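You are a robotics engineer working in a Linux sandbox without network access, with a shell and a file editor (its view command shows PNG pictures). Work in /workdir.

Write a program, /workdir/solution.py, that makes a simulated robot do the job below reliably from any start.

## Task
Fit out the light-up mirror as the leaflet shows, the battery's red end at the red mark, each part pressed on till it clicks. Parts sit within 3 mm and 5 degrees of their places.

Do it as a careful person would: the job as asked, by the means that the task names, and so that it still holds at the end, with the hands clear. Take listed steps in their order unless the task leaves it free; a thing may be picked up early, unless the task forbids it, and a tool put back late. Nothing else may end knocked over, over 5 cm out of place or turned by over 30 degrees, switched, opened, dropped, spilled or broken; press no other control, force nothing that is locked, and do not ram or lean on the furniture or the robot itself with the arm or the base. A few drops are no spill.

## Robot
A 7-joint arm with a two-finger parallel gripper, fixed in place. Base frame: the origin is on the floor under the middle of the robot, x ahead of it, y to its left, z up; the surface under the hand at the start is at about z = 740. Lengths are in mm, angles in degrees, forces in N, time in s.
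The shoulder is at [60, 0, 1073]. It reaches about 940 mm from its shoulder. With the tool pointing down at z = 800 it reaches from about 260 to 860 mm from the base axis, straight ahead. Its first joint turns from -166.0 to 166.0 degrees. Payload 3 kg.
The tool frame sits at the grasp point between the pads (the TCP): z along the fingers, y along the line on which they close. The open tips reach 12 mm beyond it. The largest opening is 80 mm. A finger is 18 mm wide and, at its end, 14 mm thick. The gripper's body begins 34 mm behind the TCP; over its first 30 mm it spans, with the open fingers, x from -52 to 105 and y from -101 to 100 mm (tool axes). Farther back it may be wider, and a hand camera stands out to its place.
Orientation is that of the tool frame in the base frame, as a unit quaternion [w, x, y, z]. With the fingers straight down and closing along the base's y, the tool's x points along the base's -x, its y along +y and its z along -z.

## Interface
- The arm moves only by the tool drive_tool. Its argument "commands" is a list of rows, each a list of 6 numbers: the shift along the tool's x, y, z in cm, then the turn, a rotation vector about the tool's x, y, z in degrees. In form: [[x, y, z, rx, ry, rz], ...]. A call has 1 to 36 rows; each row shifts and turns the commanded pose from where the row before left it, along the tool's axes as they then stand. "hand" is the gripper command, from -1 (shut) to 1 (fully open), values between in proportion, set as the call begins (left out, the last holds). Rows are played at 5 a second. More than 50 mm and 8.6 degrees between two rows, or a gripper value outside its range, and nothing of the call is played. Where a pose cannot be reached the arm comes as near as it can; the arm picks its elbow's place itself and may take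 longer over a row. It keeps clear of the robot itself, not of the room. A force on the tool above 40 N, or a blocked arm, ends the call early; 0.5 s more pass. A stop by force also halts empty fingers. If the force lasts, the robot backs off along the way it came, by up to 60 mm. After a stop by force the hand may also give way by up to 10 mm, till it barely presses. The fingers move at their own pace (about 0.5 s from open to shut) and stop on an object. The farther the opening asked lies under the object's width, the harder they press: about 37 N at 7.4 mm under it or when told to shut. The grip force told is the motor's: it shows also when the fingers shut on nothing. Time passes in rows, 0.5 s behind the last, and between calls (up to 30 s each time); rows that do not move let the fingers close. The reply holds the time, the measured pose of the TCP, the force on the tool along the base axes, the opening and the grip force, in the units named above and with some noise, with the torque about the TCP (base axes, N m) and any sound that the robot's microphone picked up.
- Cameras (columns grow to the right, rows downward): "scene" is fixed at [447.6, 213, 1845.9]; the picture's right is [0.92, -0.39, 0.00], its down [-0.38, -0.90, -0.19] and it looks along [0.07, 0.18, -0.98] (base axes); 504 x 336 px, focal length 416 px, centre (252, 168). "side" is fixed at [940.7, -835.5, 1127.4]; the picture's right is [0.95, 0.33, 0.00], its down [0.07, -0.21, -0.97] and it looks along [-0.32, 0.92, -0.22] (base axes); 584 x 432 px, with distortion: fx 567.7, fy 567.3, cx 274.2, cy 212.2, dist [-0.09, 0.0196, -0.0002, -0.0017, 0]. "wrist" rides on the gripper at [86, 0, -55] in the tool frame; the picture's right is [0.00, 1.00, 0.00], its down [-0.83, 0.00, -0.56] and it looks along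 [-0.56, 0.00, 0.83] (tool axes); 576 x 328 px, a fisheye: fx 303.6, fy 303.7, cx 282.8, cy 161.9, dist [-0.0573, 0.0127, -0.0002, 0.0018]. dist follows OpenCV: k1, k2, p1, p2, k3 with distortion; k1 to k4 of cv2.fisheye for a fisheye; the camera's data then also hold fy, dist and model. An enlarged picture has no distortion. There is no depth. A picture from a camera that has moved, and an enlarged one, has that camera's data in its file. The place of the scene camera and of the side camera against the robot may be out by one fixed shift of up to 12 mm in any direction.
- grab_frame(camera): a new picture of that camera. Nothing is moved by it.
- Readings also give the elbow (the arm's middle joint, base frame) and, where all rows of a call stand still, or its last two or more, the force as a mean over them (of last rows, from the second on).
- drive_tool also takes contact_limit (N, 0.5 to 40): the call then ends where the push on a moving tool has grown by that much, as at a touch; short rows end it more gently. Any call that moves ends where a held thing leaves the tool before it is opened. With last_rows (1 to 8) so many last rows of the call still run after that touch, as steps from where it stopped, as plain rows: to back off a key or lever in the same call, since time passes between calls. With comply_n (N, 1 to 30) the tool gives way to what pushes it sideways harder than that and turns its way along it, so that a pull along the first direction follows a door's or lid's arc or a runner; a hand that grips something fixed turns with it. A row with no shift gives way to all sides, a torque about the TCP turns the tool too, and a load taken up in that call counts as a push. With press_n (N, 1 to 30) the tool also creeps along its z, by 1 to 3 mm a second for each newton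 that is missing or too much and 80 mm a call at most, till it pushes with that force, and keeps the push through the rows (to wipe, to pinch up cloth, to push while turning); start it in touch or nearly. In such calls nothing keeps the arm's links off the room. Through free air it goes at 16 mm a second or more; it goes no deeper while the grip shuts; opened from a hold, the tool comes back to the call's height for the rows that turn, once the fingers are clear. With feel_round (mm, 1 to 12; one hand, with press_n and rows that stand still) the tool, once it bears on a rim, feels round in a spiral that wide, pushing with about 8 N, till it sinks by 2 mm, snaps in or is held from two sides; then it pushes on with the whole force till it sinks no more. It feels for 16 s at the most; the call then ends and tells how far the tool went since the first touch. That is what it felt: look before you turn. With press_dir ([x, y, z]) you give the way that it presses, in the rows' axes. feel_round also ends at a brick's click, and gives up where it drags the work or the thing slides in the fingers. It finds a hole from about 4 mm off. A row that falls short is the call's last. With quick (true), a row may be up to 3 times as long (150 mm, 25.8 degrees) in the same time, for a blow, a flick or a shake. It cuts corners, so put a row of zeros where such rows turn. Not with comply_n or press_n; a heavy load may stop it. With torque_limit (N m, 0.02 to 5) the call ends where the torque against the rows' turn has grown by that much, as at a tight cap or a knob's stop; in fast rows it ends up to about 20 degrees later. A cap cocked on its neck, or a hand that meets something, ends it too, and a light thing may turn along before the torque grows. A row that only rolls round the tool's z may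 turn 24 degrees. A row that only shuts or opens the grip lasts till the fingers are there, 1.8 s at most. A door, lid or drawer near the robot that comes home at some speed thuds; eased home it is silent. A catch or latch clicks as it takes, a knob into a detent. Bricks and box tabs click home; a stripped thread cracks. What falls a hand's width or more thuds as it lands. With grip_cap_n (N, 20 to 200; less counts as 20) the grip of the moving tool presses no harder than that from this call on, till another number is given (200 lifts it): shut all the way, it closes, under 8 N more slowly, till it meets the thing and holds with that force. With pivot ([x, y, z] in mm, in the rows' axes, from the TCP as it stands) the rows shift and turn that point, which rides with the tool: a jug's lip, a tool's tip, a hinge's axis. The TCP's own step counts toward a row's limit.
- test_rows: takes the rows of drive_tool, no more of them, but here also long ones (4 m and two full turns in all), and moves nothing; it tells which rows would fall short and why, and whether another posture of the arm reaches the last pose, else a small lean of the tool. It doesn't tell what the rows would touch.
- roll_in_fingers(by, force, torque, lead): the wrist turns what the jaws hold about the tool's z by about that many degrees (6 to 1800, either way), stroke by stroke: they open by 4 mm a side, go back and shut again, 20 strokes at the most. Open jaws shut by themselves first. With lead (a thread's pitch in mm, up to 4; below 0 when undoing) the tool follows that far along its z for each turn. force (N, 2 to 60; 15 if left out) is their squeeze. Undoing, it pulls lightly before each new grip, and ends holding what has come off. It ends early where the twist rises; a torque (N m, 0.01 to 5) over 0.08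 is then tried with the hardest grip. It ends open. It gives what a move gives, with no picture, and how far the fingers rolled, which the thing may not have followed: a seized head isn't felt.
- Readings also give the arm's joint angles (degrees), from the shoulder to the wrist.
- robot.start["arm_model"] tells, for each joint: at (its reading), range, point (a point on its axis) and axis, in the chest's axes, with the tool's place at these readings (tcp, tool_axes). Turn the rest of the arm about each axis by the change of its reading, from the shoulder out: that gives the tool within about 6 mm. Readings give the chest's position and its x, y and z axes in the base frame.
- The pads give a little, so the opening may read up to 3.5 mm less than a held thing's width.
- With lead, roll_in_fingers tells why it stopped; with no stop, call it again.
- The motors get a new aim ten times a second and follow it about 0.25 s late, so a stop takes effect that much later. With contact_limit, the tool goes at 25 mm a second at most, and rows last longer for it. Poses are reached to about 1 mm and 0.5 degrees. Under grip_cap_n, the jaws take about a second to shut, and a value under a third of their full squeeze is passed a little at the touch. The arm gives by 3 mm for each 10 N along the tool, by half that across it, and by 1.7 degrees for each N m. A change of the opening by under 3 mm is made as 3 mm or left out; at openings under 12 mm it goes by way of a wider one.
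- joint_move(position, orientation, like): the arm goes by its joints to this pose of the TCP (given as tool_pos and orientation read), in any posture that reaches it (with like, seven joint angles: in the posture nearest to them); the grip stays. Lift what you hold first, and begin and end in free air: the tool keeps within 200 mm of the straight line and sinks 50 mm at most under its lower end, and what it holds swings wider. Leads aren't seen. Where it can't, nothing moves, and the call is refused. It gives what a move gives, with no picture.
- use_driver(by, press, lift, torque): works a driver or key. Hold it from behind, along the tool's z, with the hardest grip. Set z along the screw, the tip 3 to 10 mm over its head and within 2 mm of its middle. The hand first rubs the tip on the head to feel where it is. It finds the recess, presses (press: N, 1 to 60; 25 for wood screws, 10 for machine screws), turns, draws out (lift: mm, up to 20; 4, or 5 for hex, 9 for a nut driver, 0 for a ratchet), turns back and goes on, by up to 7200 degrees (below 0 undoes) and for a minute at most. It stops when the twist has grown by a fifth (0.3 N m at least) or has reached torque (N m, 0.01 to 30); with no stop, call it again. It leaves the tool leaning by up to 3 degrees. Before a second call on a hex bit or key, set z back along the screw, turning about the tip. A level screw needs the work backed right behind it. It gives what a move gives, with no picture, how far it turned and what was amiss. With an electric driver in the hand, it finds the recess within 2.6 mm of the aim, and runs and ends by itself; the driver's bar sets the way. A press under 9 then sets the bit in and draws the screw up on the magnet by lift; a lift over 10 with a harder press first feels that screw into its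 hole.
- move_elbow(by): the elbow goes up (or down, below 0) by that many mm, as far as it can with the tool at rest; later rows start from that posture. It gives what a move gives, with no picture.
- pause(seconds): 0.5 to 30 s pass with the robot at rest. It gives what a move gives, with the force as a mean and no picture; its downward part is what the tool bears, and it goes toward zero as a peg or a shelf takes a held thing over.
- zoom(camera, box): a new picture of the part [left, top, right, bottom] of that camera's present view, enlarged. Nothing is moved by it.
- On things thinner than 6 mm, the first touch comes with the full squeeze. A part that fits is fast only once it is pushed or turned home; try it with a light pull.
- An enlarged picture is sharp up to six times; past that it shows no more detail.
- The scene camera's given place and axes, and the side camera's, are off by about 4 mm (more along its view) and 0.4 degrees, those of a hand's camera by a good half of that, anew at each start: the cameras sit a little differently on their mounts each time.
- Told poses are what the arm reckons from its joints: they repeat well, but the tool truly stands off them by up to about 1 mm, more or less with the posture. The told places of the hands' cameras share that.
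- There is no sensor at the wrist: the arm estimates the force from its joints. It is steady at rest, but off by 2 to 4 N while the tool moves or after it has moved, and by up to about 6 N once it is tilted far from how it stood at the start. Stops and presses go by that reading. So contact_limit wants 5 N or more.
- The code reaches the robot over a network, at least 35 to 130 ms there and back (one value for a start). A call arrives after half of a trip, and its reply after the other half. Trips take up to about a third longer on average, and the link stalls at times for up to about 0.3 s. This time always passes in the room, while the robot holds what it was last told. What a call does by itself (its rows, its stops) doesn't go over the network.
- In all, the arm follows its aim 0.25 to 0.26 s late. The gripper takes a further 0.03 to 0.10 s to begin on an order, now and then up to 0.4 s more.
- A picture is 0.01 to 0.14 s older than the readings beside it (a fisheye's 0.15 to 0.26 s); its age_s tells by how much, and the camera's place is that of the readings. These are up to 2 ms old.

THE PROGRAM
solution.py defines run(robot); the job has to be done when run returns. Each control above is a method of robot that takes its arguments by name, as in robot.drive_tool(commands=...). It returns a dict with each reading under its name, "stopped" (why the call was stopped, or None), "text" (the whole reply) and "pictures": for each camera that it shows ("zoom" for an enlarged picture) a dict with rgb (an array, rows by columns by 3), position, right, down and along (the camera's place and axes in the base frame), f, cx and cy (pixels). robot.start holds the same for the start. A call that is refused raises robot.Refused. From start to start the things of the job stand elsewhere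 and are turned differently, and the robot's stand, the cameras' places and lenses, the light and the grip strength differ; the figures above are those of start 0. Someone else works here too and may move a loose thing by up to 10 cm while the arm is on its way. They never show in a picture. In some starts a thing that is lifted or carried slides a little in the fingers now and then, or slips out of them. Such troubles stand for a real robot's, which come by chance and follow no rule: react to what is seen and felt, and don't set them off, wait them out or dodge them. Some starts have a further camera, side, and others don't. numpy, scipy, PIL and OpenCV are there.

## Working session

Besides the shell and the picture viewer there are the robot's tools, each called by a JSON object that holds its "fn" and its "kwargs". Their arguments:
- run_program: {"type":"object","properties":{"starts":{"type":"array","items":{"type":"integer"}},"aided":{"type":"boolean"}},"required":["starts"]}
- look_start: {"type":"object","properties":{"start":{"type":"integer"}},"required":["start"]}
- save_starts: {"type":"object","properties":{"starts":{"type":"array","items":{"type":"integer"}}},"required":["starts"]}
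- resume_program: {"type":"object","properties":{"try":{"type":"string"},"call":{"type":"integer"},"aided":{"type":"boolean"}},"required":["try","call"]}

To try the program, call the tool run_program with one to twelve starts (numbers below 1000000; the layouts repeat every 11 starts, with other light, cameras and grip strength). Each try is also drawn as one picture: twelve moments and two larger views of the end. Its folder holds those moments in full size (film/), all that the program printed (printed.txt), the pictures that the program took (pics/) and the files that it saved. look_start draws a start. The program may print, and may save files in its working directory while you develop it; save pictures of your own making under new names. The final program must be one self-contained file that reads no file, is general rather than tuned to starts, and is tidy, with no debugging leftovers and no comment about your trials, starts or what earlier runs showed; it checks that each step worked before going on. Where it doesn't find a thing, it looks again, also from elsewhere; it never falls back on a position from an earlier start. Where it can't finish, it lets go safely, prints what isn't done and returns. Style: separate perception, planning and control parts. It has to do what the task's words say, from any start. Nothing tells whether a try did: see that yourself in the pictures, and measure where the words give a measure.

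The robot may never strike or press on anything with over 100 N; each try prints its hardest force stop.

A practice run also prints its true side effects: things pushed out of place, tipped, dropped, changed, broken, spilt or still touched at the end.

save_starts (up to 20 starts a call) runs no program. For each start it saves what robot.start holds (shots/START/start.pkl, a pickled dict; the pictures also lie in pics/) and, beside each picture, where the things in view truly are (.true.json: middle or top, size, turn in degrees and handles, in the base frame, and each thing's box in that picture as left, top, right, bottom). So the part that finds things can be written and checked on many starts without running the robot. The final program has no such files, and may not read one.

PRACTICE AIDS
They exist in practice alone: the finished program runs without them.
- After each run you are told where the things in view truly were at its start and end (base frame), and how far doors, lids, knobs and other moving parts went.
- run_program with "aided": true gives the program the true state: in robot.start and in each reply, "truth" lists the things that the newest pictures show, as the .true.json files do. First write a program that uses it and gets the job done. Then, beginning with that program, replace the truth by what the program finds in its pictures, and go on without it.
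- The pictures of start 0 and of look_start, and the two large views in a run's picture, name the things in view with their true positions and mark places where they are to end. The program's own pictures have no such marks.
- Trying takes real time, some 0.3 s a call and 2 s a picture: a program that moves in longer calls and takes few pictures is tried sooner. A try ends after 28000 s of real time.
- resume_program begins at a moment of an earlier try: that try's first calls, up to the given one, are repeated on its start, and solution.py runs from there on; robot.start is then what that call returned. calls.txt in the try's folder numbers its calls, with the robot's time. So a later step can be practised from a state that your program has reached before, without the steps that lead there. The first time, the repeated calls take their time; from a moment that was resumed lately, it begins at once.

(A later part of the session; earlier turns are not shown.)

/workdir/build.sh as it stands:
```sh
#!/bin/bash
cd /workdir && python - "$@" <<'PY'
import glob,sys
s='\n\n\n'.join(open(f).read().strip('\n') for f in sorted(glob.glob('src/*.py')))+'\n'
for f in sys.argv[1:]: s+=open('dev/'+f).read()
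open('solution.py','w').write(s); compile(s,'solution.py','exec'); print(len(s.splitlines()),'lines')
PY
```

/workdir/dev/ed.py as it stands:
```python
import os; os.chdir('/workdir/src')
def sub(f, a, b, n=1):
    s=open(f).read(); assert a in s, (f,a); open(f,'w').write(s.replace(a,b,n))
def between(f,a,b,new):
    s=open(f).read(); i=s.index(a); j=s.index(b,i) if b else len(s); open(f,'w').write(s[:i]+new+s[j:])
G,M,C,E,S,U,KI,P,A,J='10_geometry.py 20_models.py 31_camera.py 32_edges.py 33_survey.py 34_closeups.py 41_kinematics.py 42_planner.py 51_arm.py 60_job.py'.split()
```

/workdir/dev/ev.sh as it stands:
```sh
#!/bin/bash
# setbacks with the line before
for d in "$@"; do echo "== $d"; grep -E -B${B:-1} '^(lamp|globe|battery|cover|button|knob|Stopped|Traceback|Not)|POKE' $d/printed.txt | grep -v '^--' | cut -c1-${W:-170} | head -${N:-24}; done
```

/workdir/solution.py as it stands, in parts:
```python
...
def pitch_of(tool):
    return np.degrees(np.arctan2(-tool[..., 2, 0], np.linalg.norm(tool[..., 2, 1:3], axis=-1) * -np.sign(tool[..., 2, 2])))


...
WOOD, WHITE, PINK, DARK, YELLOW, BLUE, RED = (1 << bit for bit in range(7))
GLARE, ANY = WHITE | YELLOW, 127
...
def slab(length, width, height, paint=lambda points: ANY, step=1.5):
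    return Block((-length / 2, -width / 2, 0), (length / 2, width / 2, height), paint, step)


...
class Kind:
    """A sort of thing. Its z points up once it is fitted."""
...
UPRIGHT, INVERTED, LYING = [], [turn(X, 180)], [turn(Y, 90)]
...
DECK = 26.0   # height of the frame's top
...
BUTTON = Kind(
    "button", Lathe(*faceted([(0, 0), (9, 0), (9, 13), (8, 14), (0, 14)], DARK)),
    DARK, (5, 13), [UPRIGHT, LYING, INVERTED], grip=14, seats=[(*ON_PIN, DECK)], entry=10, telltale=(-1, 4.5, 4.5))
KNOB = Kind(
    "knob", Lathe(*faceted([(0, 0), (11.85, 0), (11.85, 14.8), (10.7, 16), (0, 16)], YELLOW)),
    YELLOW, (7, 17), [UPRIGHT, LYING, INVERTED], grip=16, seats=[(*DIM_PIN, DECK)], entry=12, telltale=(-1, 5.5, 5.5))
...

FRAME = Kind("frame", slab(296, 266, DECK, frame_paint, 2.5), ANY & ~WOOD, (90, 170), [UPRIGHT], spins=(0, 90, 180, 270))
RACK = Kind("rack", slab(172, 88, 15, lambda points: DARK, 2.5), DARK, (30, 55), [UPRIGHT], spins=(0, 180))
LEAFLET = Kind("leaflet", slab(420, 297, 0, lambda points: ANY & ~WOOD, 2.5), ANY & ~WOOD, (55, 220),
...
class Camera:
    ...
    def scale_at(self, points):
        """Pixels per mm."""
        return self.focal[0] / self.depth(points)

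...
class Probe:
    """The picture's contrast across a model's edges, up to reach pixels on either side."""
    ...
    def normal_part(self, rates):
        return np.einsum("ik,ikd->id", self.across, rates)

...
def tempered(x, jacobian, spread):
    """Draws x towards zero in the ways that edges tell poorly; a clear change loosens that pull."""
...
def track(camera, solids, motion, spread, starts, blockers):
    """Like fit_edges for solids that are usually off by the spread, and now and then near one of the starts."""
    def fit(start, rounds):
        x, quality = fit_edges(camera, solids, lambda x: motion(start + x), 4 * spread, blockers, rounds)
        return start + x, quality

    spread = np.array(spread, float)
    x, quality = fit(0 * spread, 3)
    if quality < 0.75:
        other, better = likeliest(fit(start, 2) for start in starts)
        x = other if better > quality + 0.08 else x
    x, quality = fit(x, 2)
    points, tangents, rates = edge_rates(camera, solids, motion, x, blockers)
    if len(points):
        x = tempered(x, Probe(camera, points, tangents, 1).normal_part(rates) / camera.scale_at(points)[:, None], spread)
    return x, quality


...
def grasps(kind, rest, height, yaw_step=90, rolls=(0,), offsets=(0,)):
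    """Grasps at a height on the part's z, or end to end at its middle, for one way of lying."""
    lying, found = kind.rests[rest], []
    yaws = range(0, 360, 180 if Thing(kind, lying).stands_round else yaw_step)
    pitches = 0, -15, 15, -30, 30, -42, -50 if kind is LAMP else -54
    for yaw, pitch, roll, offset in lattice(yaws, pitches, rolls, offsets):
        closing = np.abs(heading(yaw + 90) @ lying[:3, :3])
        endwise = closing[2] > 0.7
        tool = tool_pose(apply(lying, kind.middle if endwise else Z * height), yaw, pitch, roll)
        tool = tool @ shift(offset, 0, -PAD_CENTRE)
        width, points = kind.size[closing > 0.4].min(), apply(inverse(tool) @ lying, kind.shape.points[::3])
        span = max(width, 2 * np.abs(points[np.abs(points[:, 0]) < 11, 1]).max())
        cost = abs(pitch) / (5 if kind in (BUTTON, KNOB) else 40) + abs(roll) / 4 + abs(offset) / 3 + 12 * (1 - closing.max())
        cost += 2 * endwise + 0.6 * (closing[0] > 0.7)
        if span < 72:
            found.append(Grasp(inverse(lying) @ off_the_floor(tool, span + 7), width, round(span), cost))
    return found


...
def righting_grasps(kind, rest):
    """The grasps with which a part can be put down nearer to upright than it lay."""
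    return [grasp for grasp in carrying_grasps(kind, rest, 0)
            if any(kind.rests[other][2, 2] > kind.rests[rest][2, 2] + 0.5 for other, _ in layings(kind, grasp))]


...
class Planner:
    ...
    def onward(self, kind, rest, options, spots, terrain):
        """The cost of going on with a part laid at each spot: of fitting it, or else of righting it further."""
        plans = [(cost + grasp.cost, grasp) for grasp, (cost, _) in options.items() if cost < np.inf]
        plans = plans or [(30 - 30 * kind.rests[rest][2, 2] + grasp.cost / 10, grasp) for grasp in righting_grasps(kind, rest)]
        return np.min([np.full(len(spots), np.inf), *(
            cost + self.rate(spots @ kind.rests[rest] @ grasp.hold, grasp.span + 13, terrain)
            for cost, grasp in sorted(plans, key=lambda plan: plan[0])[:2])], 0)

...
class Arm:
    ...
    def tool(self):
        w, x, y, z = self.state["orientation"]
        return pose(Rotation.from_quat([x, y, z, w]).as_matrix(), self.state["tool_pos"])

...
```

```bash
cd /workdir/dev && python - <<'E'
from ed import *
sub(G,"""    return np.degrees(np.arctan2(-tool[..., 2, 0], np.linalg.norm(tool[..., 2, 1:3], axis=-1) * -np.sign(tool[..., 2, 2])))
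""","""    downward = np.linalg.norm(tool[..., 2, 1:3], axis=-1) * -np.sign(tool[..., 2, 2])
    return np.degrees(np.arctan2(-tool[..., 2, 0], downward))
""")
sub(M,"""FRAME = Kind("frame", slab(296, 266, DECK, frame_paint, 2.5), ANY & ~WOOD, (90, 170), [UPRIGHT], spins=(0, 90, 180, 270))""",
"""FRAME = Kind("frame", slab(296, 266, DECK, frame_paint, 2.5), ANY & ~WOOD, (90, 170), [UPRIGHT],
             spins=(0, 90, 180, 270))""")
sub(E,"""        x = tempered(x, Probe(camera, points, tangents, 1).normal_part(rates) / camera.scale_at(points)[:, None], spread)
""","""        jacobian = Probe(camera, points, tangents, 1).normal_part(rates) / camera.scale_at(points)[:, None]
        x = tempered(x, jacobian, spread)
""")
sub(P,"""        cost = abs(pitch) / (5 if kind in (BUTTON, KNOB) else 40) + abs(roll) / 4 + abs(offset) / 3 + 12 * (1 - closing.max())
        cost += 2 * endwise + 0.6 * (closing[0] > 0.7)
""","""        cost = abs(pitch) / (5 if kind in (BUTTON, KNOB) else 40) + abs(roll) / 4 + abs(offset) / 3
        cost += 12 * (1 - closing.max()) + 2 * endwise + 0.6 * (closing[0] > 0.7)
""")
sub(P,"""        plans = plans or [(30 - 30 * kind.rests[rest][2, 2] + grasp.cost / 10, grasp) for grasp in righting_grasps(kind, rest)]
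""","""        if not plans:
            tilt = 1 - kind.rests[rest][2, 2]
            plans = [(30 * tilt + grasp.cost / 10, grasp) for grasp in righting_grasps(kind, rest)]
""")
E
cd /workdir && ./build.sh && awk 'length>120{print FILENAME": "FNR": "length}' solution.py; python - <<'E'
import ast,re,collections
s=open('/workdir/solution.py').read(); t=ast.parse(s)
use=collections.Counter()
for n in ast.walk(t):
    if isinstance(n,ast.Name) and isinstance(n.ctx,ast.Load): use[n.id]+=1
    if isinstance(n,ast.Attribute) and isinstance(n.ctx,ast.Load): use[n.attr]+=1
    if isinstance(n,ast.keyword): pass
defs=set()
for n in ast.walk(t):
    if isinstance(n,(ast.FunctionDef,ast.ClassDef)): defs.add(n.name)
    if isinstance(n,ast.Name) and isinstance(n.ctx,ast.Store): defs.add(n.id)
    if isinstance(n,ast.Attribute) and isinstance(n.ctx,ast.Store): defs.add(n.attr)
    if isinstance(n,ast.alias): defs.add(n.asname or n.name)
print('unused',sorted(d for d in defs if not use[d]))
for f in ast.walk(t):
    if isinstance(f,ast.FunctionDef):
        loads={n.id for n in ast.walk(f) if isinstance(n,ast.Name) and isinstance(n.ctx,ast.Load)}
        st={n.id for n in ast.walk(f) if isinstance(n,ast.Name) and isinstance(n.ctx,ast.Store)}|{a.arg for a in f.args.args}
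        x=st-loads-{'_','self'}
        if x: print(f.name,x)
E
grep -n '#' solution.py | grep -v '=====' | cut -c1-150
```

```text
2000 lines
unused ['_', '__init__', '__post_init__']
18:# Geometry
114:# Models of the things and of the hand
118:REACH = 1020.0   # from the base's axis; no part lies farther out
119:TALL = 330.0     # nothing on the table is taller
121:# Colour classes, as bits, so that a surface can allow several.
232:    colour: int               # its main colour class
233:    breadth: tuple            # least and greatest radius of that colour's patch, seen from above
234:    rests: list               # ways it lies on a level surface, the most usual ones first
235:    usual: int = 2            # how many of these a view from afar has to tell apart
236:    grip: float = 0.0         # height on its z at which the pads take it
237:    seats: list = field(default_factory=list)   # its places, in the frame's axes
238:    spins: tuple = tuple(range(0, 360, 15))     # turns about its z that leave it the same
239:    entry: float = 0.0        # how far over its place it first meets the frame
240:    head: object = None       # what shows of it once it is fitted, if not all of it
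241:    telltale: tuple = None    # if its top (1) or underside (-1) alone has marks: which, and how far out in x and y
257:DECK = 26.0   # height of the frame's top
272:GLOBE.rests = [raised(rest, -1.0 * (rest[2, 2] < 0.9)) for rest in GLOBE.rests]   # it lies on a facet
363:    fitted: list = field(default_factory=list)   # (kind, seat) of each part that has clicked home
388:PAD_CENTRE = 3.0   # along the tool's z
411:# Perception
910:MARKED = 0.035   # the least marking of a face that has a label or a hollow
1050:# Planning
1150:RELEASE = 7         # how much wider than a part the fingers open to let it go
1151:EASY_RADIUS = 520   # how far from the shoulder the hand turns most freely
1196:    hold: np.ndarray   # the tool's pose in the part's axes
1197:    width: float       # the part's width once it sits squarely between the pads
1198:    span: float        # its extent between the fingers as they come down
1281:        self.failed = []   # tool poses that the arm failed to get to
1475:# Control
1491:SETBACKS = (Setback, ValueError, QhullError, cv2.error)   # the others come of pictures that make no sense
1633:# The job
1645:        self.surveyed = False  # whether the frame has been looked for afresh since the last part went on
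1646:        self.carrying = None   # the move under way while a part is in the hand
1647:        self.doubtful = []     # a seat that may hold a part which has not clicked
1648:        self.refuted = []      # sightings that a closer look did not bear out
1667:    # Getting about
1726:    # Looking
1821:    # Handling parts
```

```bash
cd /workdir && ./build.sh hooks.py
```

```text
2071 lines
```

{"fn": "run_program", "kwargs": {"starts": [100,101,102,103,104,105,106,107,108,109,110]}}

```text
start 100: the program ran to its end; ended at 1387 s after 633 calls; force stops 0; side effects: none; picture: runs/035_start100/film.png
truly, at the start (base frame, mm): mirror frame middle [483.0, 350.0, 759.0], turned -116.0 degrees; plug-in lamp middle [541.0, 46.0, 748.0], turned 152.0 degrees; frosted globe middle [260.0, 443.0, 758.0], turned 133.0 degrees; plug-in lamp middle [832.0, 87.0, 748.0], turned 158.0 degrees; frosted globe middle [415.0, 591.0, 758.0], turned 24.0 degrees; plug-in lamp middle [848.0, 257.0, 748.0], turned -179.0 degrees; frosted globe middle [169.0, 660.0, 758.0], turned -45.0 degrees; plug-in lamp middle [658.0, -54.0, 748.0], turned 40.0 degrees; frosted globe middle [291.0, 526.0, 758.0], turned 153.0 degrees; plug-in lamp middle [630.0, 33.0, 748.0], turned 31.0 degrees; frosted globe middle [325.0, 606.0, 758.0], turned -52.0 degrees; plug-in lamp middle [592.0, 166.0, 748.0], turned 93.0 degrees; frosted globe middle [165.0, 466.0, 758.0], turned -33.0 degrees; plug-in lamp middle [601.0, 88.0, 748.0], turned -82.0 degrees; frosted globe middle [356.0, 680.0, 758.0], turned 126.0 degrees; plug-in lamp middle [705.0, -33.0, 748.0], turned -137.0 degrees
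truly, at the end (base frame, mm): mirror frame middle [485.0, 350.0, 759.0], turned -116.0 degrees; plug-in lamp middle [458.0, 234.0, 782.0], turned 26.0 degrees; frosted globe middle [458.0, 234.0, 789.0], turned -100.0 degrees; plug-in lamp middle [557.0, 271.0, 782.0], turned 19.0 degrees; frosted globe middle [392.0, 266.0, 789.0], turned -26.0 degrees; plug-in lamp middle [523.0, 202.0, 782.0], turned -6.0 degrees; frosted globe middle [523.0, 202.0, 789.0], turned -116.0 degrees; plug-in lamp middle [494.0, 474.0, 782.0], turned 26.0 degrees; frosted globe middle [625.0, 410.0, 789.0], turned -102.0 degrees; plug-in lamp middle [392.0, 266.0, 782.0], turned 38.0 degrees; frosted globe middle [560.0, 442.0, 789.0], turned -86.0 degrees; plug-in lamp middle [625.0, 410.0, 782.0], turned -40.0 degrees; frosted globe middle [591.0, 341.0, 789.0], turned -116.0 degrees; plug-in lamp middle [560.0, 442.0, 782.0], turned 7.0 degrees; frosted globe middle [557.0, 271.0, 789.0], turned -116.0 degrees; plug-in lamp middle [591.0, 341.0, 782.0], turned 2.0 degrees
                                                                                                                                                                                                                                                                                                                                                                                                                                                                                                                                                                                                                                                                                                                                                                                                                                                                                                                                                                                                                                                                                                                                                                                                                                                                                                                                                                         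                                                                                                                                                                                                                                                                                                                                                                                                                                                                                                                                                                                                                                                                                                                                                                                                                                                                                                                                                                                                                                                                                                                                                                                 
END fitted 20 sim 1387 real 1163 cpu 108

start 101: the program ran to its end; ended at 1457 s after 687 calls; force stops 0; side effects: none; picture: runs/035_start101/film.png
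truly, at the start (base frame, mm): mirror frame middle [409.0, 447.0, 759.0], turned 46.0 degrees; plug-in lamp middle [647.0, 486.0, 748.0], turned -53.0 degrees; frosted globe middle [616.0, 547.0, 758.0], turned 172.0 degrees; plug-in lamp middle [464.0, 260.0, 748.0], turned -55.0 degrees; frosted globe middle [358.0, 691.0, 758.0], turned -136.0 degrees; plug-in lamp middle [617.0, 154.0, 748.0], turned 79.0 degrees; frosted globe middle [115.0, 816.0, 758.0], turned 62.0 degrees; plug-in lamp middle [572.0, 210.0, 748.0], turned 11.0 degrees; frosted globe middle [450.0, 698.0, 758.0], turned -3.0 degrees; plug-in lamp middle [728.0, 128.0, 748.0], turned 141.0 degrees; frosted globe middle [202.0, 628.0, 758.0], turned -29.0 degrees; plug-in lamp middle [522.0, 314.0, 748.0], turned 133.0 degrees; frosted globe middle [255.0, 577.0, 758.0], turned 178.0 degrees; plug-in lamp middle [601.0, 349.0, 748.0], turned 98.0 degrees; frosted globe middle [168.0, 755.0, 758.0], turned -57.0 degrees; plug-in lamp middle [508.0, 235.0, 748.0], turned 71.0 degrees
truly, at the end (base frame, mm): mirror frame middle [408.0, 447.0, 759.0], turned 46.0 degrees; plug-in lamp middle [361.0, 331.0, 782.0], turned 15.0 degrees; frosted globe middle [361.0, 331.0, 789.0], turned -58.0 degrees; plug-in lamp middle [416.0, 600.0, 782.0], turned -11.0 degrees; frosted globe middle [309.0, 382.0, 789.0], turned -44.0 degrees; plug-in lamp middle [309.0, 488.0, 782.0], turned 26.0 degrees; frosted globe middle [469.0, 549.0, 789.0], turned -74.0 degrees; plug-in lamp middle [309.0, 382.0, 782.0], turned 137.0 degrees; frosted globe middle [309.0, 488.0, 789.0], turned -59.0 degrees; plug-in lamp middle [363.0, 544.0, 782.0], turned 62.0 degrees; frosted globe middle [416.0, 600.0, 789.0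], turned -74.0 degrees; plug-in lamp middle [469.0, 549.0, 782.0], turned -22.0 degrees; frosted globe middle [256.0, 432.0, 789.0], turned -59.0 degrees; plug-in lamp middle [522.0, 499.0, 782.0], turned -88.0 degrees; frosted globe middle [363.0, 544.0, 789.0], turned -13.0 degrees; plug-in lamp middle [256.0, 432.0, 782.0], turned 31.0 degrees
                                                                                                                                                                                                                                                                                                                                                                                                                                                                                                                                                                                                                                                                                                                                                                                                                                                                                                                                                                                                                                                                                                                                                                                                                                                                                                                                                                                                                                                                                                                                                                                                                                                                                                                                                                                                                                                                                                                                                                                                                                                                                                                                  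                                                                                                                                                                                                                                                                                                                                                                                                                        
END fitted 20 sim 1457 real 1257 cpu 134

start 102: the program ran to its end; ended at 1315 s after 615 calls; force stops 0; side effects: none; picture: runs/035_start102/film.png
truly, at the start (base frame, mm): mirror frame middle [416.0, 292.0, 759.0], turned -34.0 degrees; plug-in lamp middle [493.0, 37.0, 748.0], turned -8.0 degrees; frosted globe middle [370.0, 535.0, 763.0], turned -40.0 degrees; plug-in lamp middle [569.0, 82.0, 748.0], turned -99.0 degrees; frosted globe middle [530.0, 488.0, 758.0], turned -154.0 degrees; plug-in lamp middle [583.0, 409.0, 748.0], turned 14.0 degrees; frosted globe middle [303.0, 719.0, 758.0], turned 99.0 degrees; plug-in lamp middle [611.0, 143.0, 748.0], turned 166.0 degrees; frosted globe middle [309.0, 558.0, 758.0], turned 143.0 degrees; plug-in lamp middle [877.0, 227.0, 748.0], turned 41.0 degrees; frosted globe middle [346.0, 626.0, 758.0], turned 156.0 degrees; plug-in lamp middle [873.0, 135.0, 748.0], turned 165.0 degrees; frosted globe middle [453.0, 569.0, 758.0], turned 80.0 degrees; plug-in lamp middle [652.0, 359.0, 748.0], turned -11.0 degrees; frosted globe middle [280.0, 467.0, 758.0], turned -116.0 degrees; plug-in lamp middle [642.0, 95.0, 748.0], turned 59.0 degrees
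truly, at the end (base frame, mm): mirror frame middle [416.0, 292.0, 759.0], turned -34.0 degrees; plug-in lamp middle [486.0, 189.0, 782.0], turned -20.0 degrees; frosted globe middle [486.0, 189.0, 789.0], turned -135.0 degrees; plug-in lamp middle [441.0, 397.0, 782.0], turned 24.0 degrees; frosted globe middle [295.0, 319.0, 789.0], turned -61.0 degrees; plug-in lamp middle [295.0, 319.0, 782.0], turned -6.0 degrees; frosted globe middle [569.0, 309.0, 789.0], turned -79.0 degrees; plug-in lamp middle [336.0, 380.0, 782.0], turned -5.0 degrees; frosted globe middle [441.0, 397.0, 789.0], turned -64.0 degrees; plug-in lamp middle [505.0, 353.0, 782.0], turned -28.0 degrees; frosted globe middle [377.0, 440.0, 789.0], turned -35.0 degrees; plug-in lamp middle [569.0, 309.0, 782.0], turned -5.0 degrees; frosted globe middle [527.0, 249.0, 789.0], turned -95.0 degrees; plug-in lamp middle [377.0, 440.0, 782.0], turned 21.0 degrees; frosted globe middle [336.0, 380.0, 789.0], turned -50.0 degrees; plug-in lamp middle [527.0, 249.0, 782.0], turned -6.0 degrees
                                                                                                                                                                                                                                                                                                                                                                                                                                                                                                                                                                                                                                                                                                                                                                                                                                                                                                                                                                                                                                                                                                                                                                                                                                                                                                                                                                           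                                                                                                                                                                                                                                                                                                                                                                                                                                                                                                                                                                                                                                                                                                                                                                                                                                                                                                                                                                                                                                                                                                                                                                               
END fitted 20 sim 1315 real 1111 cpu 102

start 103: the program ran to its end; ended at 2099 s after 1158 calls; force stops 0; side effects: none; picture: runs/035_start103/film.png
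truly, at the start (base frame, mm): mirror frame middle [396.0, 396.0, 759.0], turned -45.0 degrees; plug-in lamp middle [625.0, 141.0, 748.0], turned -113.0 degrees; frosted globe middle [485.0, 563.0, 758.0], turned -51.0 degrees; plug-in lamp middle [808.0, 314.0, 748.0], turned 49.0 degrees; frosted globe middle [222.0, 604.0, 758.0], turned -108.0 degrees; plug-in lamp middle [556.0, 523.0, 748.0], turned -126.0 degrees; frosted globe middle [111.0, 678.0, 758.0], turned -126.0 degrees; plug-in lamp middle [536.0, 7.0, 748.0], turned 143.0 degrees; frosted globe middle [258.0, 811.0, 758.0], turned -97.0 degrees; plug-in lamp middle [734.0, 299.0, 748.0], turned 86.0 degrees; frosted globe middle [199.0, 515.0, 758.0], turned -177.0 degrees; plug-in lamp middle [474.0, 182.0, 748.0], turned -132.0 degrees; frosted globe middle [318.0, 634.0, 758.0], turned -57.0 degrees; plug-in lamp middle [788.0, 156.0, 748.0], turned -116.0 degrees; frosted globe middle [305.0, 236.0, 758.0], turned -29.0 degrees; plug-in lamp middle [631.0, 72.0, 748.0], turned -151.0 degrees
truly, at the end (base frame, mm): mirror frame middle [397.0, 397.0, 759.0], turned -45.0 degrees; plug-in lamp middle [447.0, 282.0, 782.0], turned -2.0 degrees; frosted globe middle [447.0, 282.0, 789.0], turned -75.0 degrees; plug-in lamp middle [550.0, 386.0, 782.0], turned -1.0 degrees; frosted globe middle [495.0, 440.0, 789.0], turned -75.0 degrees; plug-in lamp middle [282.0, 446.0, 782.0], turned 59.0 degrees; frosted globe middle [386.0, 549.0, 789.0], turned -44.0 degrees; plug-in lamp middle [495.0, 440.0, 782.0], turned 46.0 degrees; frosted globe middle [325.0, 872.0, 758.0], turned 20.0 degrees; plug-in lamp middle [334.0, 498.0, 782.0], turned 62.0 degrees; frosted globe middle [498.0, 334.0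, 789.0], turned -75.0 degrees; plug-in lamp middle [386.0, 549.0, 782.0], turned 54.0 degrees; frosted globe middle [334.0, 498.0, 789.0], turned -60.0 degrees; plug-in lamp middle [440.0, 495.0, 782.0], turned 47.0 degrees; frosted globe middle [282.0, 446.0, 789.0], turned -60.0 degrees; plug-in lamp middle [498.0, 334.0, 782.0], turned 15.0 degrees
                                                                                                                                                                                                                                                                                                                                                                                                                                                                                                                                                                                                                                                                                                                                                                                                                                                                                                                                                                                                                                                                                                                                                                                                                                                                                                                                                                                                                                                                                                                                                                                                                                                                                                                                                                                                                                                                                                                                                                                                                                                                                                                             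                                                                                                                                                                                                                                                                                                                                                                                                                             
END fitted 15 sim 2099 real 1779 cpu 342

start 104: the program ran to its end; ended at 1446 s after 654 calls; force stops 0; side effects: none; picture: runs/035_start104/film.png
truly, at the start (base frame, mm): mirror frame middle [461.0, 399.0, 759.0], turned -142.0 degrees; plug-in lamp middle [814.0, 137.0, 748.0], turned 6.0 degrees; frosted globe middle [74.0, 689.0, 758.0], turned 166.0 degrees; plug-in lamp middle [479.0, 18.0, 748.0], turned 13.0 degrees; frosted globe middle [264.0, 571.0, 758.0], turned -159.0 degrees; plug-in lamp middle [577.0, 159.0, 748.0], turned 31.0 degrees; frosted globe middle [212.0, 479.0, 758.0], turned -167.0 degrees; plug-in lamp middle [398.0, 121.0, 748.0], turned 13.0 degrees; frosted globe middle [156.0, 387.0, 758.0], turned 66.0 degrees; plug-in lamp middle [665.0, 18.0, 748.0], turned -32.0 degrees; frosted globe middle [152.0, 611.0, 758.0], turned -29.0 degrees; plug-in lamp middle [570.0, -7.0, 748.0], turned 92.0 degrees; frosted globe middle [396.0, 754.0, 758.0], turned -114.0 degrees; plug-in lamp middle [530.0, 179.0, 748.0], turned 162.0 degrees; frosted globe middle [351.0, 600.0, 758.0], turned 34.0 degrees; plug-in lamp middle [498.0, 124.0, 748.0], turned 86.0 degrees
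truly, at the end (base frame, mm): mirror frame middle [463.0, 399.0, 759.0], turned -143.0 degrees; plug-in lamp middle [555.0, 343.0, 782.0], turned -9.0 degrees; frosted globe middle [571.0, 448.0, 789.0], turned -53.0 degrees; plug-in lamp middle [432.0, 249.0, 782.0], turned 21.0 degrees; frosted globe middle [432.0, 249.0, 789.0], turned -83.0 degrees; plug-in lamp middle [527.0, 506.0, 782.0], turned -45.0 degrees; frosted globe middle [387.0, 307.0, 789.0], turned -53.0 degrees; plug-in lamp middle [343.0, 365.0, 782.0], turned 8.0 degrees; frosted globe middle [493.0, 295.0, 789.0], turned -82.0 degrees; plug-in lamp middle [493.0, 295.0, 782.0], turned 22.0 degrees; frosted globe middle [555.0, 343.0, 789.0], turned -83.0 degrees; plug-in lamp middle [387.0, 307.0, 782.0], turned 22.0 degrees; frosted globe middle [527.0, 506.0, 789.0], turned -82.0 degrees; plug-in lamp middle [616.0, 390.0, 782.0], turned -25.0 degrees; frosted globe middle [343.0, 365.0, 789.0], turned -68.0 degrees; plug-in lamp middle [571.0, 448.0, 782.0], turned -20.0 degrees
                                                                                                                                                                                                                                                                                                                                                                                                                                                                                                                                                                                                                                                                                                                                                                                                                                                                                                                                                                                                                                                                                                                                                                                                                                                                                                                                                                           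                                                                                                                                                                                                                                                                                                                                                                                                                                                                                                                                                                                                                                                                                                                                                                                                                                                                                                                                                                                                                                                                                                                                                                               
END fitted 20 sim 1446 real 1226 cpu 111

start 105: the program ran to its end; ended at 1409 s after 648 calls; force stops 0; side effects: none; picture: runs/035_start105/film.png
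truly, at the start (base frame, mm): mirror frame middle [526.0, 304.0, 759.0], turned -55.0 degrees; plug-in lamp middle [856.0, 176.0, 748.0], turned -165.0 degrees; frosted globe middle [247.0, 356.0, 758.0], turned -86.0 degrees; plug-in lamp middle [425.0, 119.0, 748.0], turned -114.0 degrees; frosted globe middle [398.0, 593.0, 758.0], turned 51.0 degrees; plug-in lamp middle [693.0, -55.0, 748.0], turned 102.0 degrees; frosted globe middle [212.0, 624.0, 758.0], turned -169.0 degrees; plug-in lamp middle [797.0, 6.0, 748.0], turned -39.0 degrees; frosted globe middle [311.0, 396.0, 758.0], turned 125.0 degrees; plug-in lamp middle [784.0, 325.0, 748.0], turned -20.0 degrees; frosted globe middle [249.0, 474.0, 758.0], turned 27.0 degrees; plug-in lamp middle [867.0, 13.0, 748.0], turned -100.0 degrees; frosted globe middle [434.0, 705.0, 758.0], turned 74.0 degrees; plug-in lamp middle [710.0, 28.0, 748.0], turned -65.0 degrees; frosted globe middle [160.0, 391.0, 758.0], turned 167.0 degrees; plug-in lamp middle [771.0, -36.0, 748.0], turned -27.0 degrees
truly, at the end (base frame, mm): mirror frame middle [526.0, 303.0, 759.0], turned -55.0 degrees; plug-in lamp middle [541.0, 456.0, 782.0], turned 21.0 degrees; frosted globe middle [615.0, 224.0, 789.0], turned -99.0 degrees; plug-in lamp middle [422.0, 372.0, 782.0], turned -26.0 degrees; frosted globe middle [482.0, 414.0, 789.0], turned -70.0 degrees; plug-in lamp middle [631.0, 329.0, 782.0], turned -10.0 degrees; frosted globe middle [675.0, 266.0, 789.0], turned -85.0 degrees; plug-in lamp middle [556.0, 182.0, 782.0], turned 7.0 degrees; frosted globe middle [422.0, 372.0, 789.0], turned -70.0 degrees; plug-in lamp middle [675.0, 266.0, 782.0], turned -10.0 degrees; frosted globe middle [586.0, 393.0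, 789.0], turned -85.0 degrees; plug-in lamp middle [482.0, 414.0, 782.0], turned 15.0 degrees; frosted globe middle [631.0, 329.0, 789.0], turned -85.0 degrees; plug-in lamp middle [586.0, 393.0, 782.0], turned 5.0 degrees; frosted globe middle [541.0, 456.0, 789.0], turned -55.0 degrees; plug-in lamp middle [615.0, 224.0, 782.0], turned 22.0 degrees
                                                                                                                                                                                                                                                                                                                                                                                                                                                                                                                                                                                                                                                                                                                                                                                                                                                                                                                                                                                                                                                                                                                                                                                                                                                                                                                                                                                                                                                                                                                                                                                                                                                                                                                                                                                                                                                                                                                                                                                                                                                                                                                              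                                                                                                                                                                                                                                                                                                                                                                                                                            
END fitted 20 sim 1409 real 1173 cpu 107

start 106: the program ran to its end; ended at 1324 s after 626 calls; force stops 0; side effects: none; picture: runs/035_start106/film.png
truly, at the start (base frame, mm): mirror frame middle [680.0, 31.0, 759.0], turned 174.0 degrees; plug-in lamp middle [462.0, -214.0, 748.0], turned -96.0 degrees; frosted globe middle [829.0, 278.0, 758.0], turned -114.0 degrees; plug-in lamp middle [601.0, -460.0, 748.0], turned -121.0 degrees; frosted globe middle [781.0, 367.0, 758.0], turned -71.0 degrees; plug-in lamp middle [488.0, -265.0, 748.0], turned 42.0 degrees; frosted globe middle [544.0, 371.0, 758.0], turned 145.0 degrees; plug-in lamp middle [794.0, -360.0, 748.0], turned 4.0 degrees; frosted globe middle [425.0, -13.0, 758.0], turned -35.0 degrees; plug-in lamp middle [511.0, -159.0, 748.0], turned 134.0 degrees; frosted globe middle [459.0, 184.0, 758.0], turned 142.0 degrees; plug-in lamp middle [553.0, -404.0, 748.0], turned -153.0 degrees; frosted globe middle [555.0, 225.0, 758.0], turned -148.0 degrees; plug-in lamp middle [644.0, -146.0, 748.0], turned 173.0 degrees; frosted globe middle [677.0, 312.0, 758.0], turned -6.0 degrees; plug-in lamp middle [711.0, -197.0, 748.0], turned 61.0 degrees
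truly, at the end (base frame, mm): mirror frame middle [680.0, 31.0, 759.0], turned 174.0 degrees; plug-in lamp middle [708.0, -73.0, 782.0], turned -64.0 degrees; frosted globe middle [562.0, 17.0, 789.0], turned -96.0 degrees; plug-in lamp middle [631.0, -64.0, 782.0], turned -19.0 degrees; frosted globe middle [570.0, 89.0, 789.0], turned -96.0 degrees; plug-in lamp middle [554.0, -56.0, 782.0], turned -36.0 degrees; frosted globe middle [631.0, -64.0, 789.0], turned -126.0 degrees; plug-in lamp middle [570.0, 89.0, 782.0], turned -37.0 degrees; frosted globe middle [801.0, 64.0, 789.0], turned 24.0 degrees; plug-in lamp middle [785.0, -81.0, 782.0], turned -80.0 degrees; frosted globe middle [708.0, -73.0, 789.0], turned 174.0 degrees; plug-in lamp middle [562.0, 17.0, 782.0], turned -5.0 degrees; frosted globe middle [793.0, -9.0, 789.0], turned 24.0 degrees; plug-in lamp middle [801.0, 64.0, 782.0], turned 98.0 degrees; frosted globe middle [554.0, -56.0, 789.0], turned -126.0 degrees; plug-in lamp middle [793.0, -9.0, 782.0], turned -84.0 degrees
                                                                                                                                                                                                                                                                                                                                                                                                                                                                                                                                                                                                                                                                                                                                                                                                                                                                                                                                                                                                                                                                                                                                                                                                                                                                                                                                                                                 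                                                                                                                                                                                                                                                                                                                                                                                                                                                                                                                                                                                                                                                                                                                                                                                                                                                                                                                                                                                                                                                                                                                                                                         
END fitted 20 sim 1324 real 1153 cpu 103

start 107: the program ran to its end; ended at 1363 s after 639 calls; force stops 0; side effects: none; picture: runs/035_start107/film.png
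truly, at the start (base frame, mm): mirror frame middle [396.0, 467.0, 759.0], turned -45.0 degrees; plug-in lamp middle [774.0, 203.0, 748.0], turned -79.0 degrees; frosted globe middle [277.0, 725.0, 758.0], turned 113.0 degrees; plug-in lamp middle [518.0, 80.0, 748.0], turned -103.0 degrees; frosted globe middle [246.0, 592.0, 758.0], turned -116.0 degrees; plug-in lamp middle [721.0, 120.0, 748.0], turned 5.0 degrees; frosted globe middle [253.0, 840.0, 758.0], turned 126.0 degrees; plug-in lamp middle [489.0, 120.0, 748.0], turned -26.0 degrees; frosted globe middle [212.0, 393.0, 758.0], turned 77.0 degrees; plug-in lamp middle [531.0, 237.0, 748.0], turned -142.0 degrees; frosted globe middle [174.0, 637.0, 758.0], turned -67.0 degrees; plug-in lamp middle [554.0, 202.0, 748.0], turned -104.0 degrees; frosted globe middle [142.0, 712.0, 758.0], turned 35.0 degrees; plug-in lamp middle [449.0, 222.0, 748.0], turned -101.0 degrees; frosted globe middle [81.0, 566.0, 758.0], turned 25.0 degrees; plug-in lamp middle [611.0, 435.0, 748.0], turned 49.0 degrees
truly, at the end (base frame, mm): mirror frame middle [396.0, 466.0, 759.0], turned -45.0 degrees; plug-in lamp middle [446.0, 352.0, 782.0], turned 0.0 degrees; frosted globe middle [281.0, 515.0, 789.0], turned -15.0 degrees; plug-in lamp middle [549.0, 455.0, 782.0], turned 18.0 degrees; frosted globe middle [494.0, 509.0, 789.0], turned -90.0 degrees; plug-in lamp middle [498.0, 403.0, 782.0], turned 32.0 degrees; frosted globe middle [549.0, 455.0, 789.0], turned -90.0 degrees; plug-in lamp middle [439.0, 564.0, 782.0], turned 0.0 degrees; frosted globe middle [439.0, 564.0, 789.0], turned -105.0 degrees; plug-in lamp middle [494.0, 509.0, 782.0], turned 1.0 degrees; frosted globe middle [333.0, 567.0, 789.0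], turned -135.0 degrees; plug-in lamp middle [384.0, 619.0, 782.0], turned 17.0 degrees; frosted globe middle [446.0, 352.0, 789.0], turned -135.0 degrees; plug-in lamp middle [281.0, 515.0, 782.0], turned -16.0 degrees; frosted globe middle [498.0, 403.0, 789.0], turned -90.0 degrees; plug-in lamp middle [333.0, 567.0, 782.0], turned 62.0 degrees
                                                                                                                                                                                                                                                                                                                                                                                                                                                                                                                                                                                                                                                                                                                                                                                                                                                                                                                                                                                                                                                                                                                                                                                                                                                                                                                                                                                                                                                                                                                                                                                                                                                                                                                                                                                                                                                                                                                                                                                                                                                                                                                                 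                                                                                                                                                                                                                                                                                                                                                                                                                         
END fitted 20 sim 1363 real 1167 cpu 107

start 108: the program ran to its end; ended at 1483 s after 674 calls; force stops 0; side effects: none; picture: runs/035_start108/film.png
truly, at the start (base frame, mm): mirror frame middle [590.0, -108.0, 759.0], turned -91.0 degrees; plug-in lamp middle [714.0, -380.0, 748.0], turned 100.0 degrees; frosted globe middle [696.0, 111.0, 758.0], turned 145.0 degrees; plug-in lamp middle [450.0, -419.0, 748.0], turned -169.0 degrees; frosted globe middle [713.0, 182.0, 758.0], turned -107.0 degrees; plug-in lamp middle [363.0, -393.0, 748.0], turned 156.0 degrees; frosted globe middle [423.0, 131.0, 758.0], turned 158.0 degrees; plug-in lamp middle [354.0, -313.0, 748.0], turned 130.0 degrees; frosted globe middle [451.0, 215.0, 758.0], turned -72.0 degrees; plug-in lamp middle [484.0, -298.0, 748.0], turned -117.0 degrees; frosted globe middle [389.0, 32.0, 758.0], turned -101.0 degrees; plug-in lamp middle [701.0, -292.0, 748.0], turned 22.0 degrees; frosted globe middle [594.0, 367.0, 758.0], turned 139.0 degrees; plug-in lamp middle [527.0, -479.0, 748.0], turned -28.0 degrees; frosted globe middle [530.0, 112.0, 758.0], turned 63.0 degrees; plug-in lamp middle [411.0, -159.0, 748.0], turned -143.0 degrees
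truly, at the end (base frame, mm): mirror frame middle [589.0, -108.0, 759.0], turned -91.0 degrees; plug-in lamp middle [619.0, 8.0, 782.0], turned 1.0 degrees; frosted globe middle [541.0, -223.0, 789.0], turned -137.0 degrees; plug-in lamp middle [689.0, -149.0, 782.0], turned -30.0 degrees; frosted globe middle [689.0, -149.0, 789.0], turned -91.0 degrees; plug-in lamp middle [614.0, -224.0, 782.0], turned -46.0 degrees; frosted globe middle [614.0, -224.0, 789.0], turned -74.0 degrees; plug-in lamp middle [541.0, -223.0, 782.0], turned -36.0 degrees; frosted globe middle [690.0, -71.0, 789.0], turned -151.0 degrees; plug-in lamp middle [687.0, -226.0, 782.0], turned -43.0 degrees; frosted globe middle [687.0, -226.0, 789.0], turned -136.0 degrees; plug-in lamp middle [692.0, 6.0, 782.0], turned -1.0 degrees; frosted globe middle [692.0, 6.0, 789.0], turned -91.0 degrees; plug-in lamp middle [690.0, -71.0, 782.0], turned -46.0 degrees; frosted globe middle [546.0, 9.0, 789.0], turned -106.0 degrees; plug-in lamp middle [546.0, 9.0, 782.0], turned -30.0 degrees
                                                                                                                                                                                                                                                                                                                                                                                                                                                                                                                                                                                                                                                                                                                                                                                                                                                                                                                                                                                                                                                                                                                                                                                                                                                                                                                                                                      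                                                                                                                                                                                                                                                                                                                                                                                                                                                                                                                                                                                                                                                                                                                                                                                                                                                                                                                                                                                                                                                                                                                                                                                    
END fitted 20 sim 1483 real 1251 cpu 128

start 109: the program ran to its end; ended at 1421 s after 669 calls; force stops 0; side effects: none; picture: runs/035_start109/film.png
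truly, at the start (base frame, mm): mirror frame middle [431.0, 361.0, 759.0], turned -45.0 degrees; plug-in lamp middle [703.0, -50.0, 748.0], turned -100.0 degrees; frosted globe middle [213.0, 654.0, 758.0], turned -137.0 degrees; plug-in lamp middle [486.0, 125.0, 748.0], turned -116.0 degrees; frosted globe middle [479.0, 636.0, 758.0], turned -42.0 degrees; plug-in lamp middle [810.0, 126.0, 748.0], turned 4.0 degrees; frosted globe middle [391.0, 720.0, 758.0], turned -14.0 degrees; plug-in lamp middle [780.0, 41.0, 748.0], turned 177.0 degrees; frosted globe middle [193.0, 427.0, 758.0], turned 114.0 degrees; plug-in lamp middle [430.0, 99.0, 748.0], turned 138.0 degrees; frosted globe middle [210.0, 513.0, 758.0], turned 35.0 degrees; plug-in lamp middle [625.0, 299.0, 748.0], turned -56.0 degrees; frosted globe middle [244.0, 575.0, 758.0], turned -71.0 degrees; plug-in lamp middle [502.0, 25.0, 748.0], turned -110.0 degrees; frosted globe middle [107.0, 495.0, 758.0], turned -99.0 degrees; plug-in lamp middle [537.0, 209.0, 748.0], turned 177.0 degrees
truly, at the end (base frame, mm): mirror frame middle [441.0, 437.0, 759.0], turned -45.0 degrees; plug-in lamp middle [491.0, 322.0, 782.0], turned 15.0 degrees; frosted globe middle [491.0, 322.0, 789.0], turned -76.0 degrees; plug-in lamp middle [484.0, 535.0, 782.0], turned -61.0 degrees; frosted globe middle [484.0, 535.0, 789.0], turned -150.0 degrees; plug-in lamp middle [594.0, 425.0, 782.0], turned -47.0 degrees; frosted globe middle [326.0, 486.0, 789.0], turned -136.0 degrees; plug-in lamp middle [326.0, 486.0, 782.0], turned -41.0 degrees; frosted globe middle [378.0, 538.0, 789.0], turned -136.0 degrees; plug-in lamp middle [378.0, 538.0, 782.0], turned -19.0 degrees; frosted globe middle [430.0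, 589.0, 789.0], turned -106.0 degrees; plug-in lamp middle [430.0, 589.0, 782.0], turned -76.0 degrees; frosted globe middle [539.0, 480.0, 789.0], turned -136.0 degrees; plug-in lamp middle [539.0, 480.0, 782.0], turned -61.0 degrees; frosted globe middle [542.0, 374.0, 789.0], turned -90.0 degrees; plug-in lamp middle [542.0, 374.0, 782.0], turned 13.0 degrees
                                                                                                                                                                                                                                                                                                                                                                                                                                                                                                                                                                                                                                                                                                                                                                                                                                                                                                                                                                                                                                                                                                                                                                                                                                                                                                                                                                                                                                                                                                                                                                                                                                                                                                                                                                                                                                                                                                                                                                                                                                                                                                                  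                                                                                                                                                                                                                                                                                                                                                                                                                                        
END fitted 20 sim 1421 real 1209 cpu 113

start 110: the program ran to its end; ended at 932 s after 470 calls; force stops 0; side effects: mirror globe2 is still touched; picture: runs/035_start110/film.png
truly, at the start (base frame, mm): mirror frame middle [490.0, 361.0, 759.0], turned -46.0 degrees; plug-in lamp middle [826.0, 284.0, 748.0], turned -123.0 degrees; frosted globe middle [182.0, 628.0, 758.0], turned -36.0 degrees; plug-in lamp middle [799.0, 314.0, 748.0], turned 9.0 degrees; frosted globe middle [448.0, 644.0, 758.0], turned -162.0 degrees; plug-in lamp middle [789.0, 257.0, 748.0], turned 116.0 degrees; frosted globe middle [424.0, 569.0, 758.0], turned -65.0 degrees; plug-in lamp middle [875.0, 145.0, 748.0], turned 33.0 degrees; frosted globe middle [264.0, 482.0, 758.0], turned 39.0 degrees; plug-in lamp middle [628.0, 143.0, 748.0], turned -24.0 degrees; frosted globe middle [118.0, 519.0, 758.0], turned -45.0 degrees; plug-in lamp middle [756.0, 383.0, 748.0], turned -46.0 degrees; frosted globe middle [525.0, 593.0, 758.0], turned 107.0 degrees; plug-in lamp middle [800.0, 0.0, 748.0], turned -99.0 degrees; frosted globe middle [347.0, 595.0, 758.0], turned -106.0 degrees; plug-in lamp middle [886.0, 214.0, 748.0], turned 39.0 degrees
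truly, at the end (base frame, mm): mirror frame middle [491.0, 362.0, 759.0], turned -45.0 degrees; plug-in lamp middle [481.0, 514.0, 782.0], turned 17.0 degrees; frosted globe middle [182.0, 628.0, 758.0], turned -36.0 degrees; plug-in lamp middle [590.0, 404.0, 782.0], turned -31.0 degrees; frosted globe middle [448.0, 644.0, 758.0], turned -162.0 degrees; plug-in lamp middle [429.0, 463.0, 782.0], turned 15.0 degrees; frosted globe middle [433.0, -139.0, 1020.0], turned 116.0 degrees; plug-in lamp middle [540.0, 247.0, 782.0], turned -59.0 degrees; frosted globe middle [264.0, 482.0, 758.0], turned 39.0 degrees; plug-in lamp middle [644.0, 349.0, 782.0], turned -12.0 degrees; frosted globe middle [118.0, 519.0, 758.0], turned -45.0 degrees; plug-in lamp middle [377.0, 412.0, 782.0], turned 16.0 degrees; frosted globe middle [525.0, 593.0, 758.0], turned 107.0 degrees; plug-in lamp middle [592.0, 298.0, 782.0], turned 16.0 degrees; frosted globe middle [347.0, 595.0, 758.0], turned -106.0 degrees; plug-in lamp middle [535.0, 460.0, 782.0], turned -19.0 degrees
                                                                                                                                                                                                                                                                                                                                                                                                                                                                                                                                                                                                                                                                                                                                                                                                                                                                                                                                                                                                                                                                                                                                                                                                                                                                                                                                                                       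                                                                                                                                                                                                                                                                                                                                                                                                                                                                                                                                                                                                                                                                                                                                                                                                                                                                                                                                                                                                                                                                                                                                                                                      
END fitted 8 sim 932 real 903 cpu 127
```

```bash
cd /workdir/dev && grep -n '' ../runs/035_start110/printed.txt | tail -62 | cut -c1-200; B=1 N=12 ./ev.sh ../runs/035_start10[0-24-9]
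```

```text
85:     {'contact_limit': 8} [-0.3, 0.2, 13.9] F [0.2, -0.3, -1.1] gap 14.6  
86:     {'contact_limit': 7} [0.4, 0.1, 0.6] F [-1.7, -0.2, 1.5] gap 14.6  
87:     {'contact_limit': 31.0} [0.8, 0.2, -2.3] F [-1.9, -1.0, 2.4] gap 14.6 snap stop
88:  #35 examine lamp 0 [787.9, 256.8] moved [-1.7, 0.7, 0.0] 3 q0.97
89:t580 pick lamp [788.0, 257.0] pitch -0 gap 43 cost 6.4 -> [750.0, -50.0]
90:   gap 28.2 28.7
91:  #36 examine lamp 0 [752.1, -49.5] moved [2.9, 0.2, 0.0] 1 q0.99
92:t604 pick lamp [752.0, -50.0] pitch -50 gap 29 cost 1.4 -> (-116, 27, 38.0)
93:   gap 14.6 28.6
94:  #37 frame [0.8, -0.4, 0.1] [0.0, 0.0, 0.1] q0.90
95:  #38 held [-0.1, -0.2, 0.1] [0.0, -0.1, 0.0] q0.99
96:     {'contact_limit': 8} [0.5, -0.7, 13.4] F [-0.7, 0.4, -1.1] gap 14.6  
97:     {'contact_limit': 7} [0.8, 0.4, 1.0] F [-0.9, 0.0, 1.7] gap 14.6  
98:     {'contact_limit': 31.0} [1.6, 0.2, -4.4] F [-3.2, -5.2, 29.9] gap 14.6 snap 
99:  #39 examine globe 0 [424.2, 567.9] moved [-0.1, -0.6, 0.0] 0 q1.00
100:t653 pick globe [424.0, 568.0] pitch 0 gap 61 cost 5.5 -> [50.0, 650.0]
101:   gap 42.8 28.7
102:  #40 examine globe 0 [61.0, 647.6] moved [10.8, -2.9, 0.0] 163 q0.10
103:globe: the part is not where it was seen
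104:  #41 survey True [0, 7, 1, 1, 1, 1] odd [] [490.2, 360.7, 753.0]
105:  #42 examine globe 0 [524.2, 592.3] moved [-0.9, -0.3, 0.0] 0 q0.94
106:t706 pick globe [524.0, 592.0] pitch 15 gap 52 cost 4.1 -> [147.0, 700.0]
107:     {'contact_limit': 8} [526.7, 593.2, 797.0] F [-0.6, 1.5, 1.7] gap 51.7  stop
108:globe: the hand met something on its way down
109:  #43 survey True [0, 7, 1, 1, 1, 1] odd [] [490.2, 360.7, 753.0]
110:  #44 examine globe 0 [524.8, 592.4] moved [-0.4, -0.3, 0.0] 0 q0.85
111:t740 pick globe [525.0, 592.0] pitch -15 gap 52 cost 4.1 -> [147.0, 700.0]
112:     {'contact_limit': 8} [528.4, 594.3, 796.3] F [-0.2, 1.0, 0.7] gap 51.7  stop
113:globe: the hand met something on its way down
114:  #45 survey True [0, 7, 1, 1, 1, 1] odd [] [490.2, 360.7, 753.0]
115:  #46 examine globe 0 [524.5, 592.5] moved [-0.6, -0.2, 0.0] 0 q0.97
116:t776 pick globe [525.0, 593.0] pitch -0 gap 52 cost 4.1 -> [97.0, 652.0]
117:     {'contact_limit': 8} [528.4, 594.3, 795.4] F [0.0, -0.1, 1.4] gap 51.7  stop
118:globe: the hand met something on its way down
119:  #47 survey True [0, 7, 1, 1, 1, 1] odd [] [490.2, 360.7, 753.0]
120:  #48 examine globe 0 [525.2, 592.5] moved [0.1, -0.4, 0.0] 0 q0.87
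121:t810 pick globe [525.0, 592.0] pitch 0 gap 52 cost 4.2 -> [147.0, 700.0]
122:     {'contact_limit': 8} [528.5, 593.9, 795.7] F [-0.5, -0.6, 0.8] gap 51.7  stop
123:globe: the hand met something on its way down
124:  #49 survey True [0, 7, 1, 1, 1, 1] odd [] [490.2, 360.7, 753.0]
125:  #50 examine globe 0 [524.4, 592.5] moved [-0.8, -0.4, 0.0] 0 q0.94
126:t847 pick globe [524.0, 592.0] pitch -0 gap 52 cost 3.9 -> [97.0, 652.0]
127:     {'contact_limit': 8} [528.7, 593.9, 795.5] F [-1.1, 1.8, 2.0] gap 51.7  stop
128:globe: the hand met something on its way down
129:  #51 survey True [0, 7, 1, 1, 1, 1] odd [] [490.2, 360.7, 753.0]
130:  #52 examine globe 0 [525.0, 592.6] moved [-0.1, -0.4, 0.0] 0 q0.95
131:t879 pick globe [525.0, 593.0] pitch 0 gap 52 cost 4.2 -> [97.0, 652.0]
132:     {'contact_limit': 8} [528.6, 594.6, 795.0] F [-0.2, 0.3, 0.7] gap 51.7  stop
133:globe: the hand met something on its way down
134:  #53 survey True [0, 7, 1, 1, 1, 1] odd [] [490.2, 360.7, 753.0]
135:  #54 examine globe 0 [524.1, 592.6] moved [-1.0, -0.3, 0.0] 0 q0.93
136:t915 pick globe [524.0, 593.0] pitch 15 gap 52 cost 4.5 -> [98.0, 651.0]
137:     {'contact_limit': 8} [527.7, 593.9, 795.7] F [-0.8, 0.3, 1.1] gap 51.7  stop
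138:globe: the hand met something on its way down
139:Stopped: no globe would go on.
140:Not done: 8 x globe.
141:Not done: 1 x battery.
142:Not done: 1 x cover.
143:Not done: 1 x button.
144:Not done: 1 x knob.
145:                                                                                                                                                                                                    
146:END fitted 8 sim 932 real 903 cpu 127
== ../runs/035_start100
== ../runs/035_start101
t376 pick lamp [572.0, 211.0] pitch -0 gap 29 cost 3.9 -> [97.0, 652.0]
lamp: the fingers did not close on the part
     {} [405.1, 788.0, 855.0] F [1.1, -0.2, -1.6] gap 0.0 thud stopped in row 5: the held thing left the tool; the commanded pose is now the measured one
globe: a move ended early: stopped in row 5: the held thing left the tool; the commanded pose is now the measured one
== ../runs/035_start102
== ../runs/035_start104
     {'contact_limit': 8} [-2.5, 0.4, 38.4] F [-1.4, -0.8, -1.0] gap 37.4  
globe: the hand met something on its way down
== ../runs/035_start105
== ../runs/035_start106
== ../runs/035_start107
== ../runs/035_start108
t958 pick globe [422.0, 131.0] pitch -15 gap 52 cost 3.7 -> [554.0, 202.0]
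globe: the fingers did not close on the part
== ../runs/035_start109
  #9 frame [-11.6, -6.5, -3.6] [0.0, 0.0, -1.2] q0.28
lamp: the frame is not where it was
```

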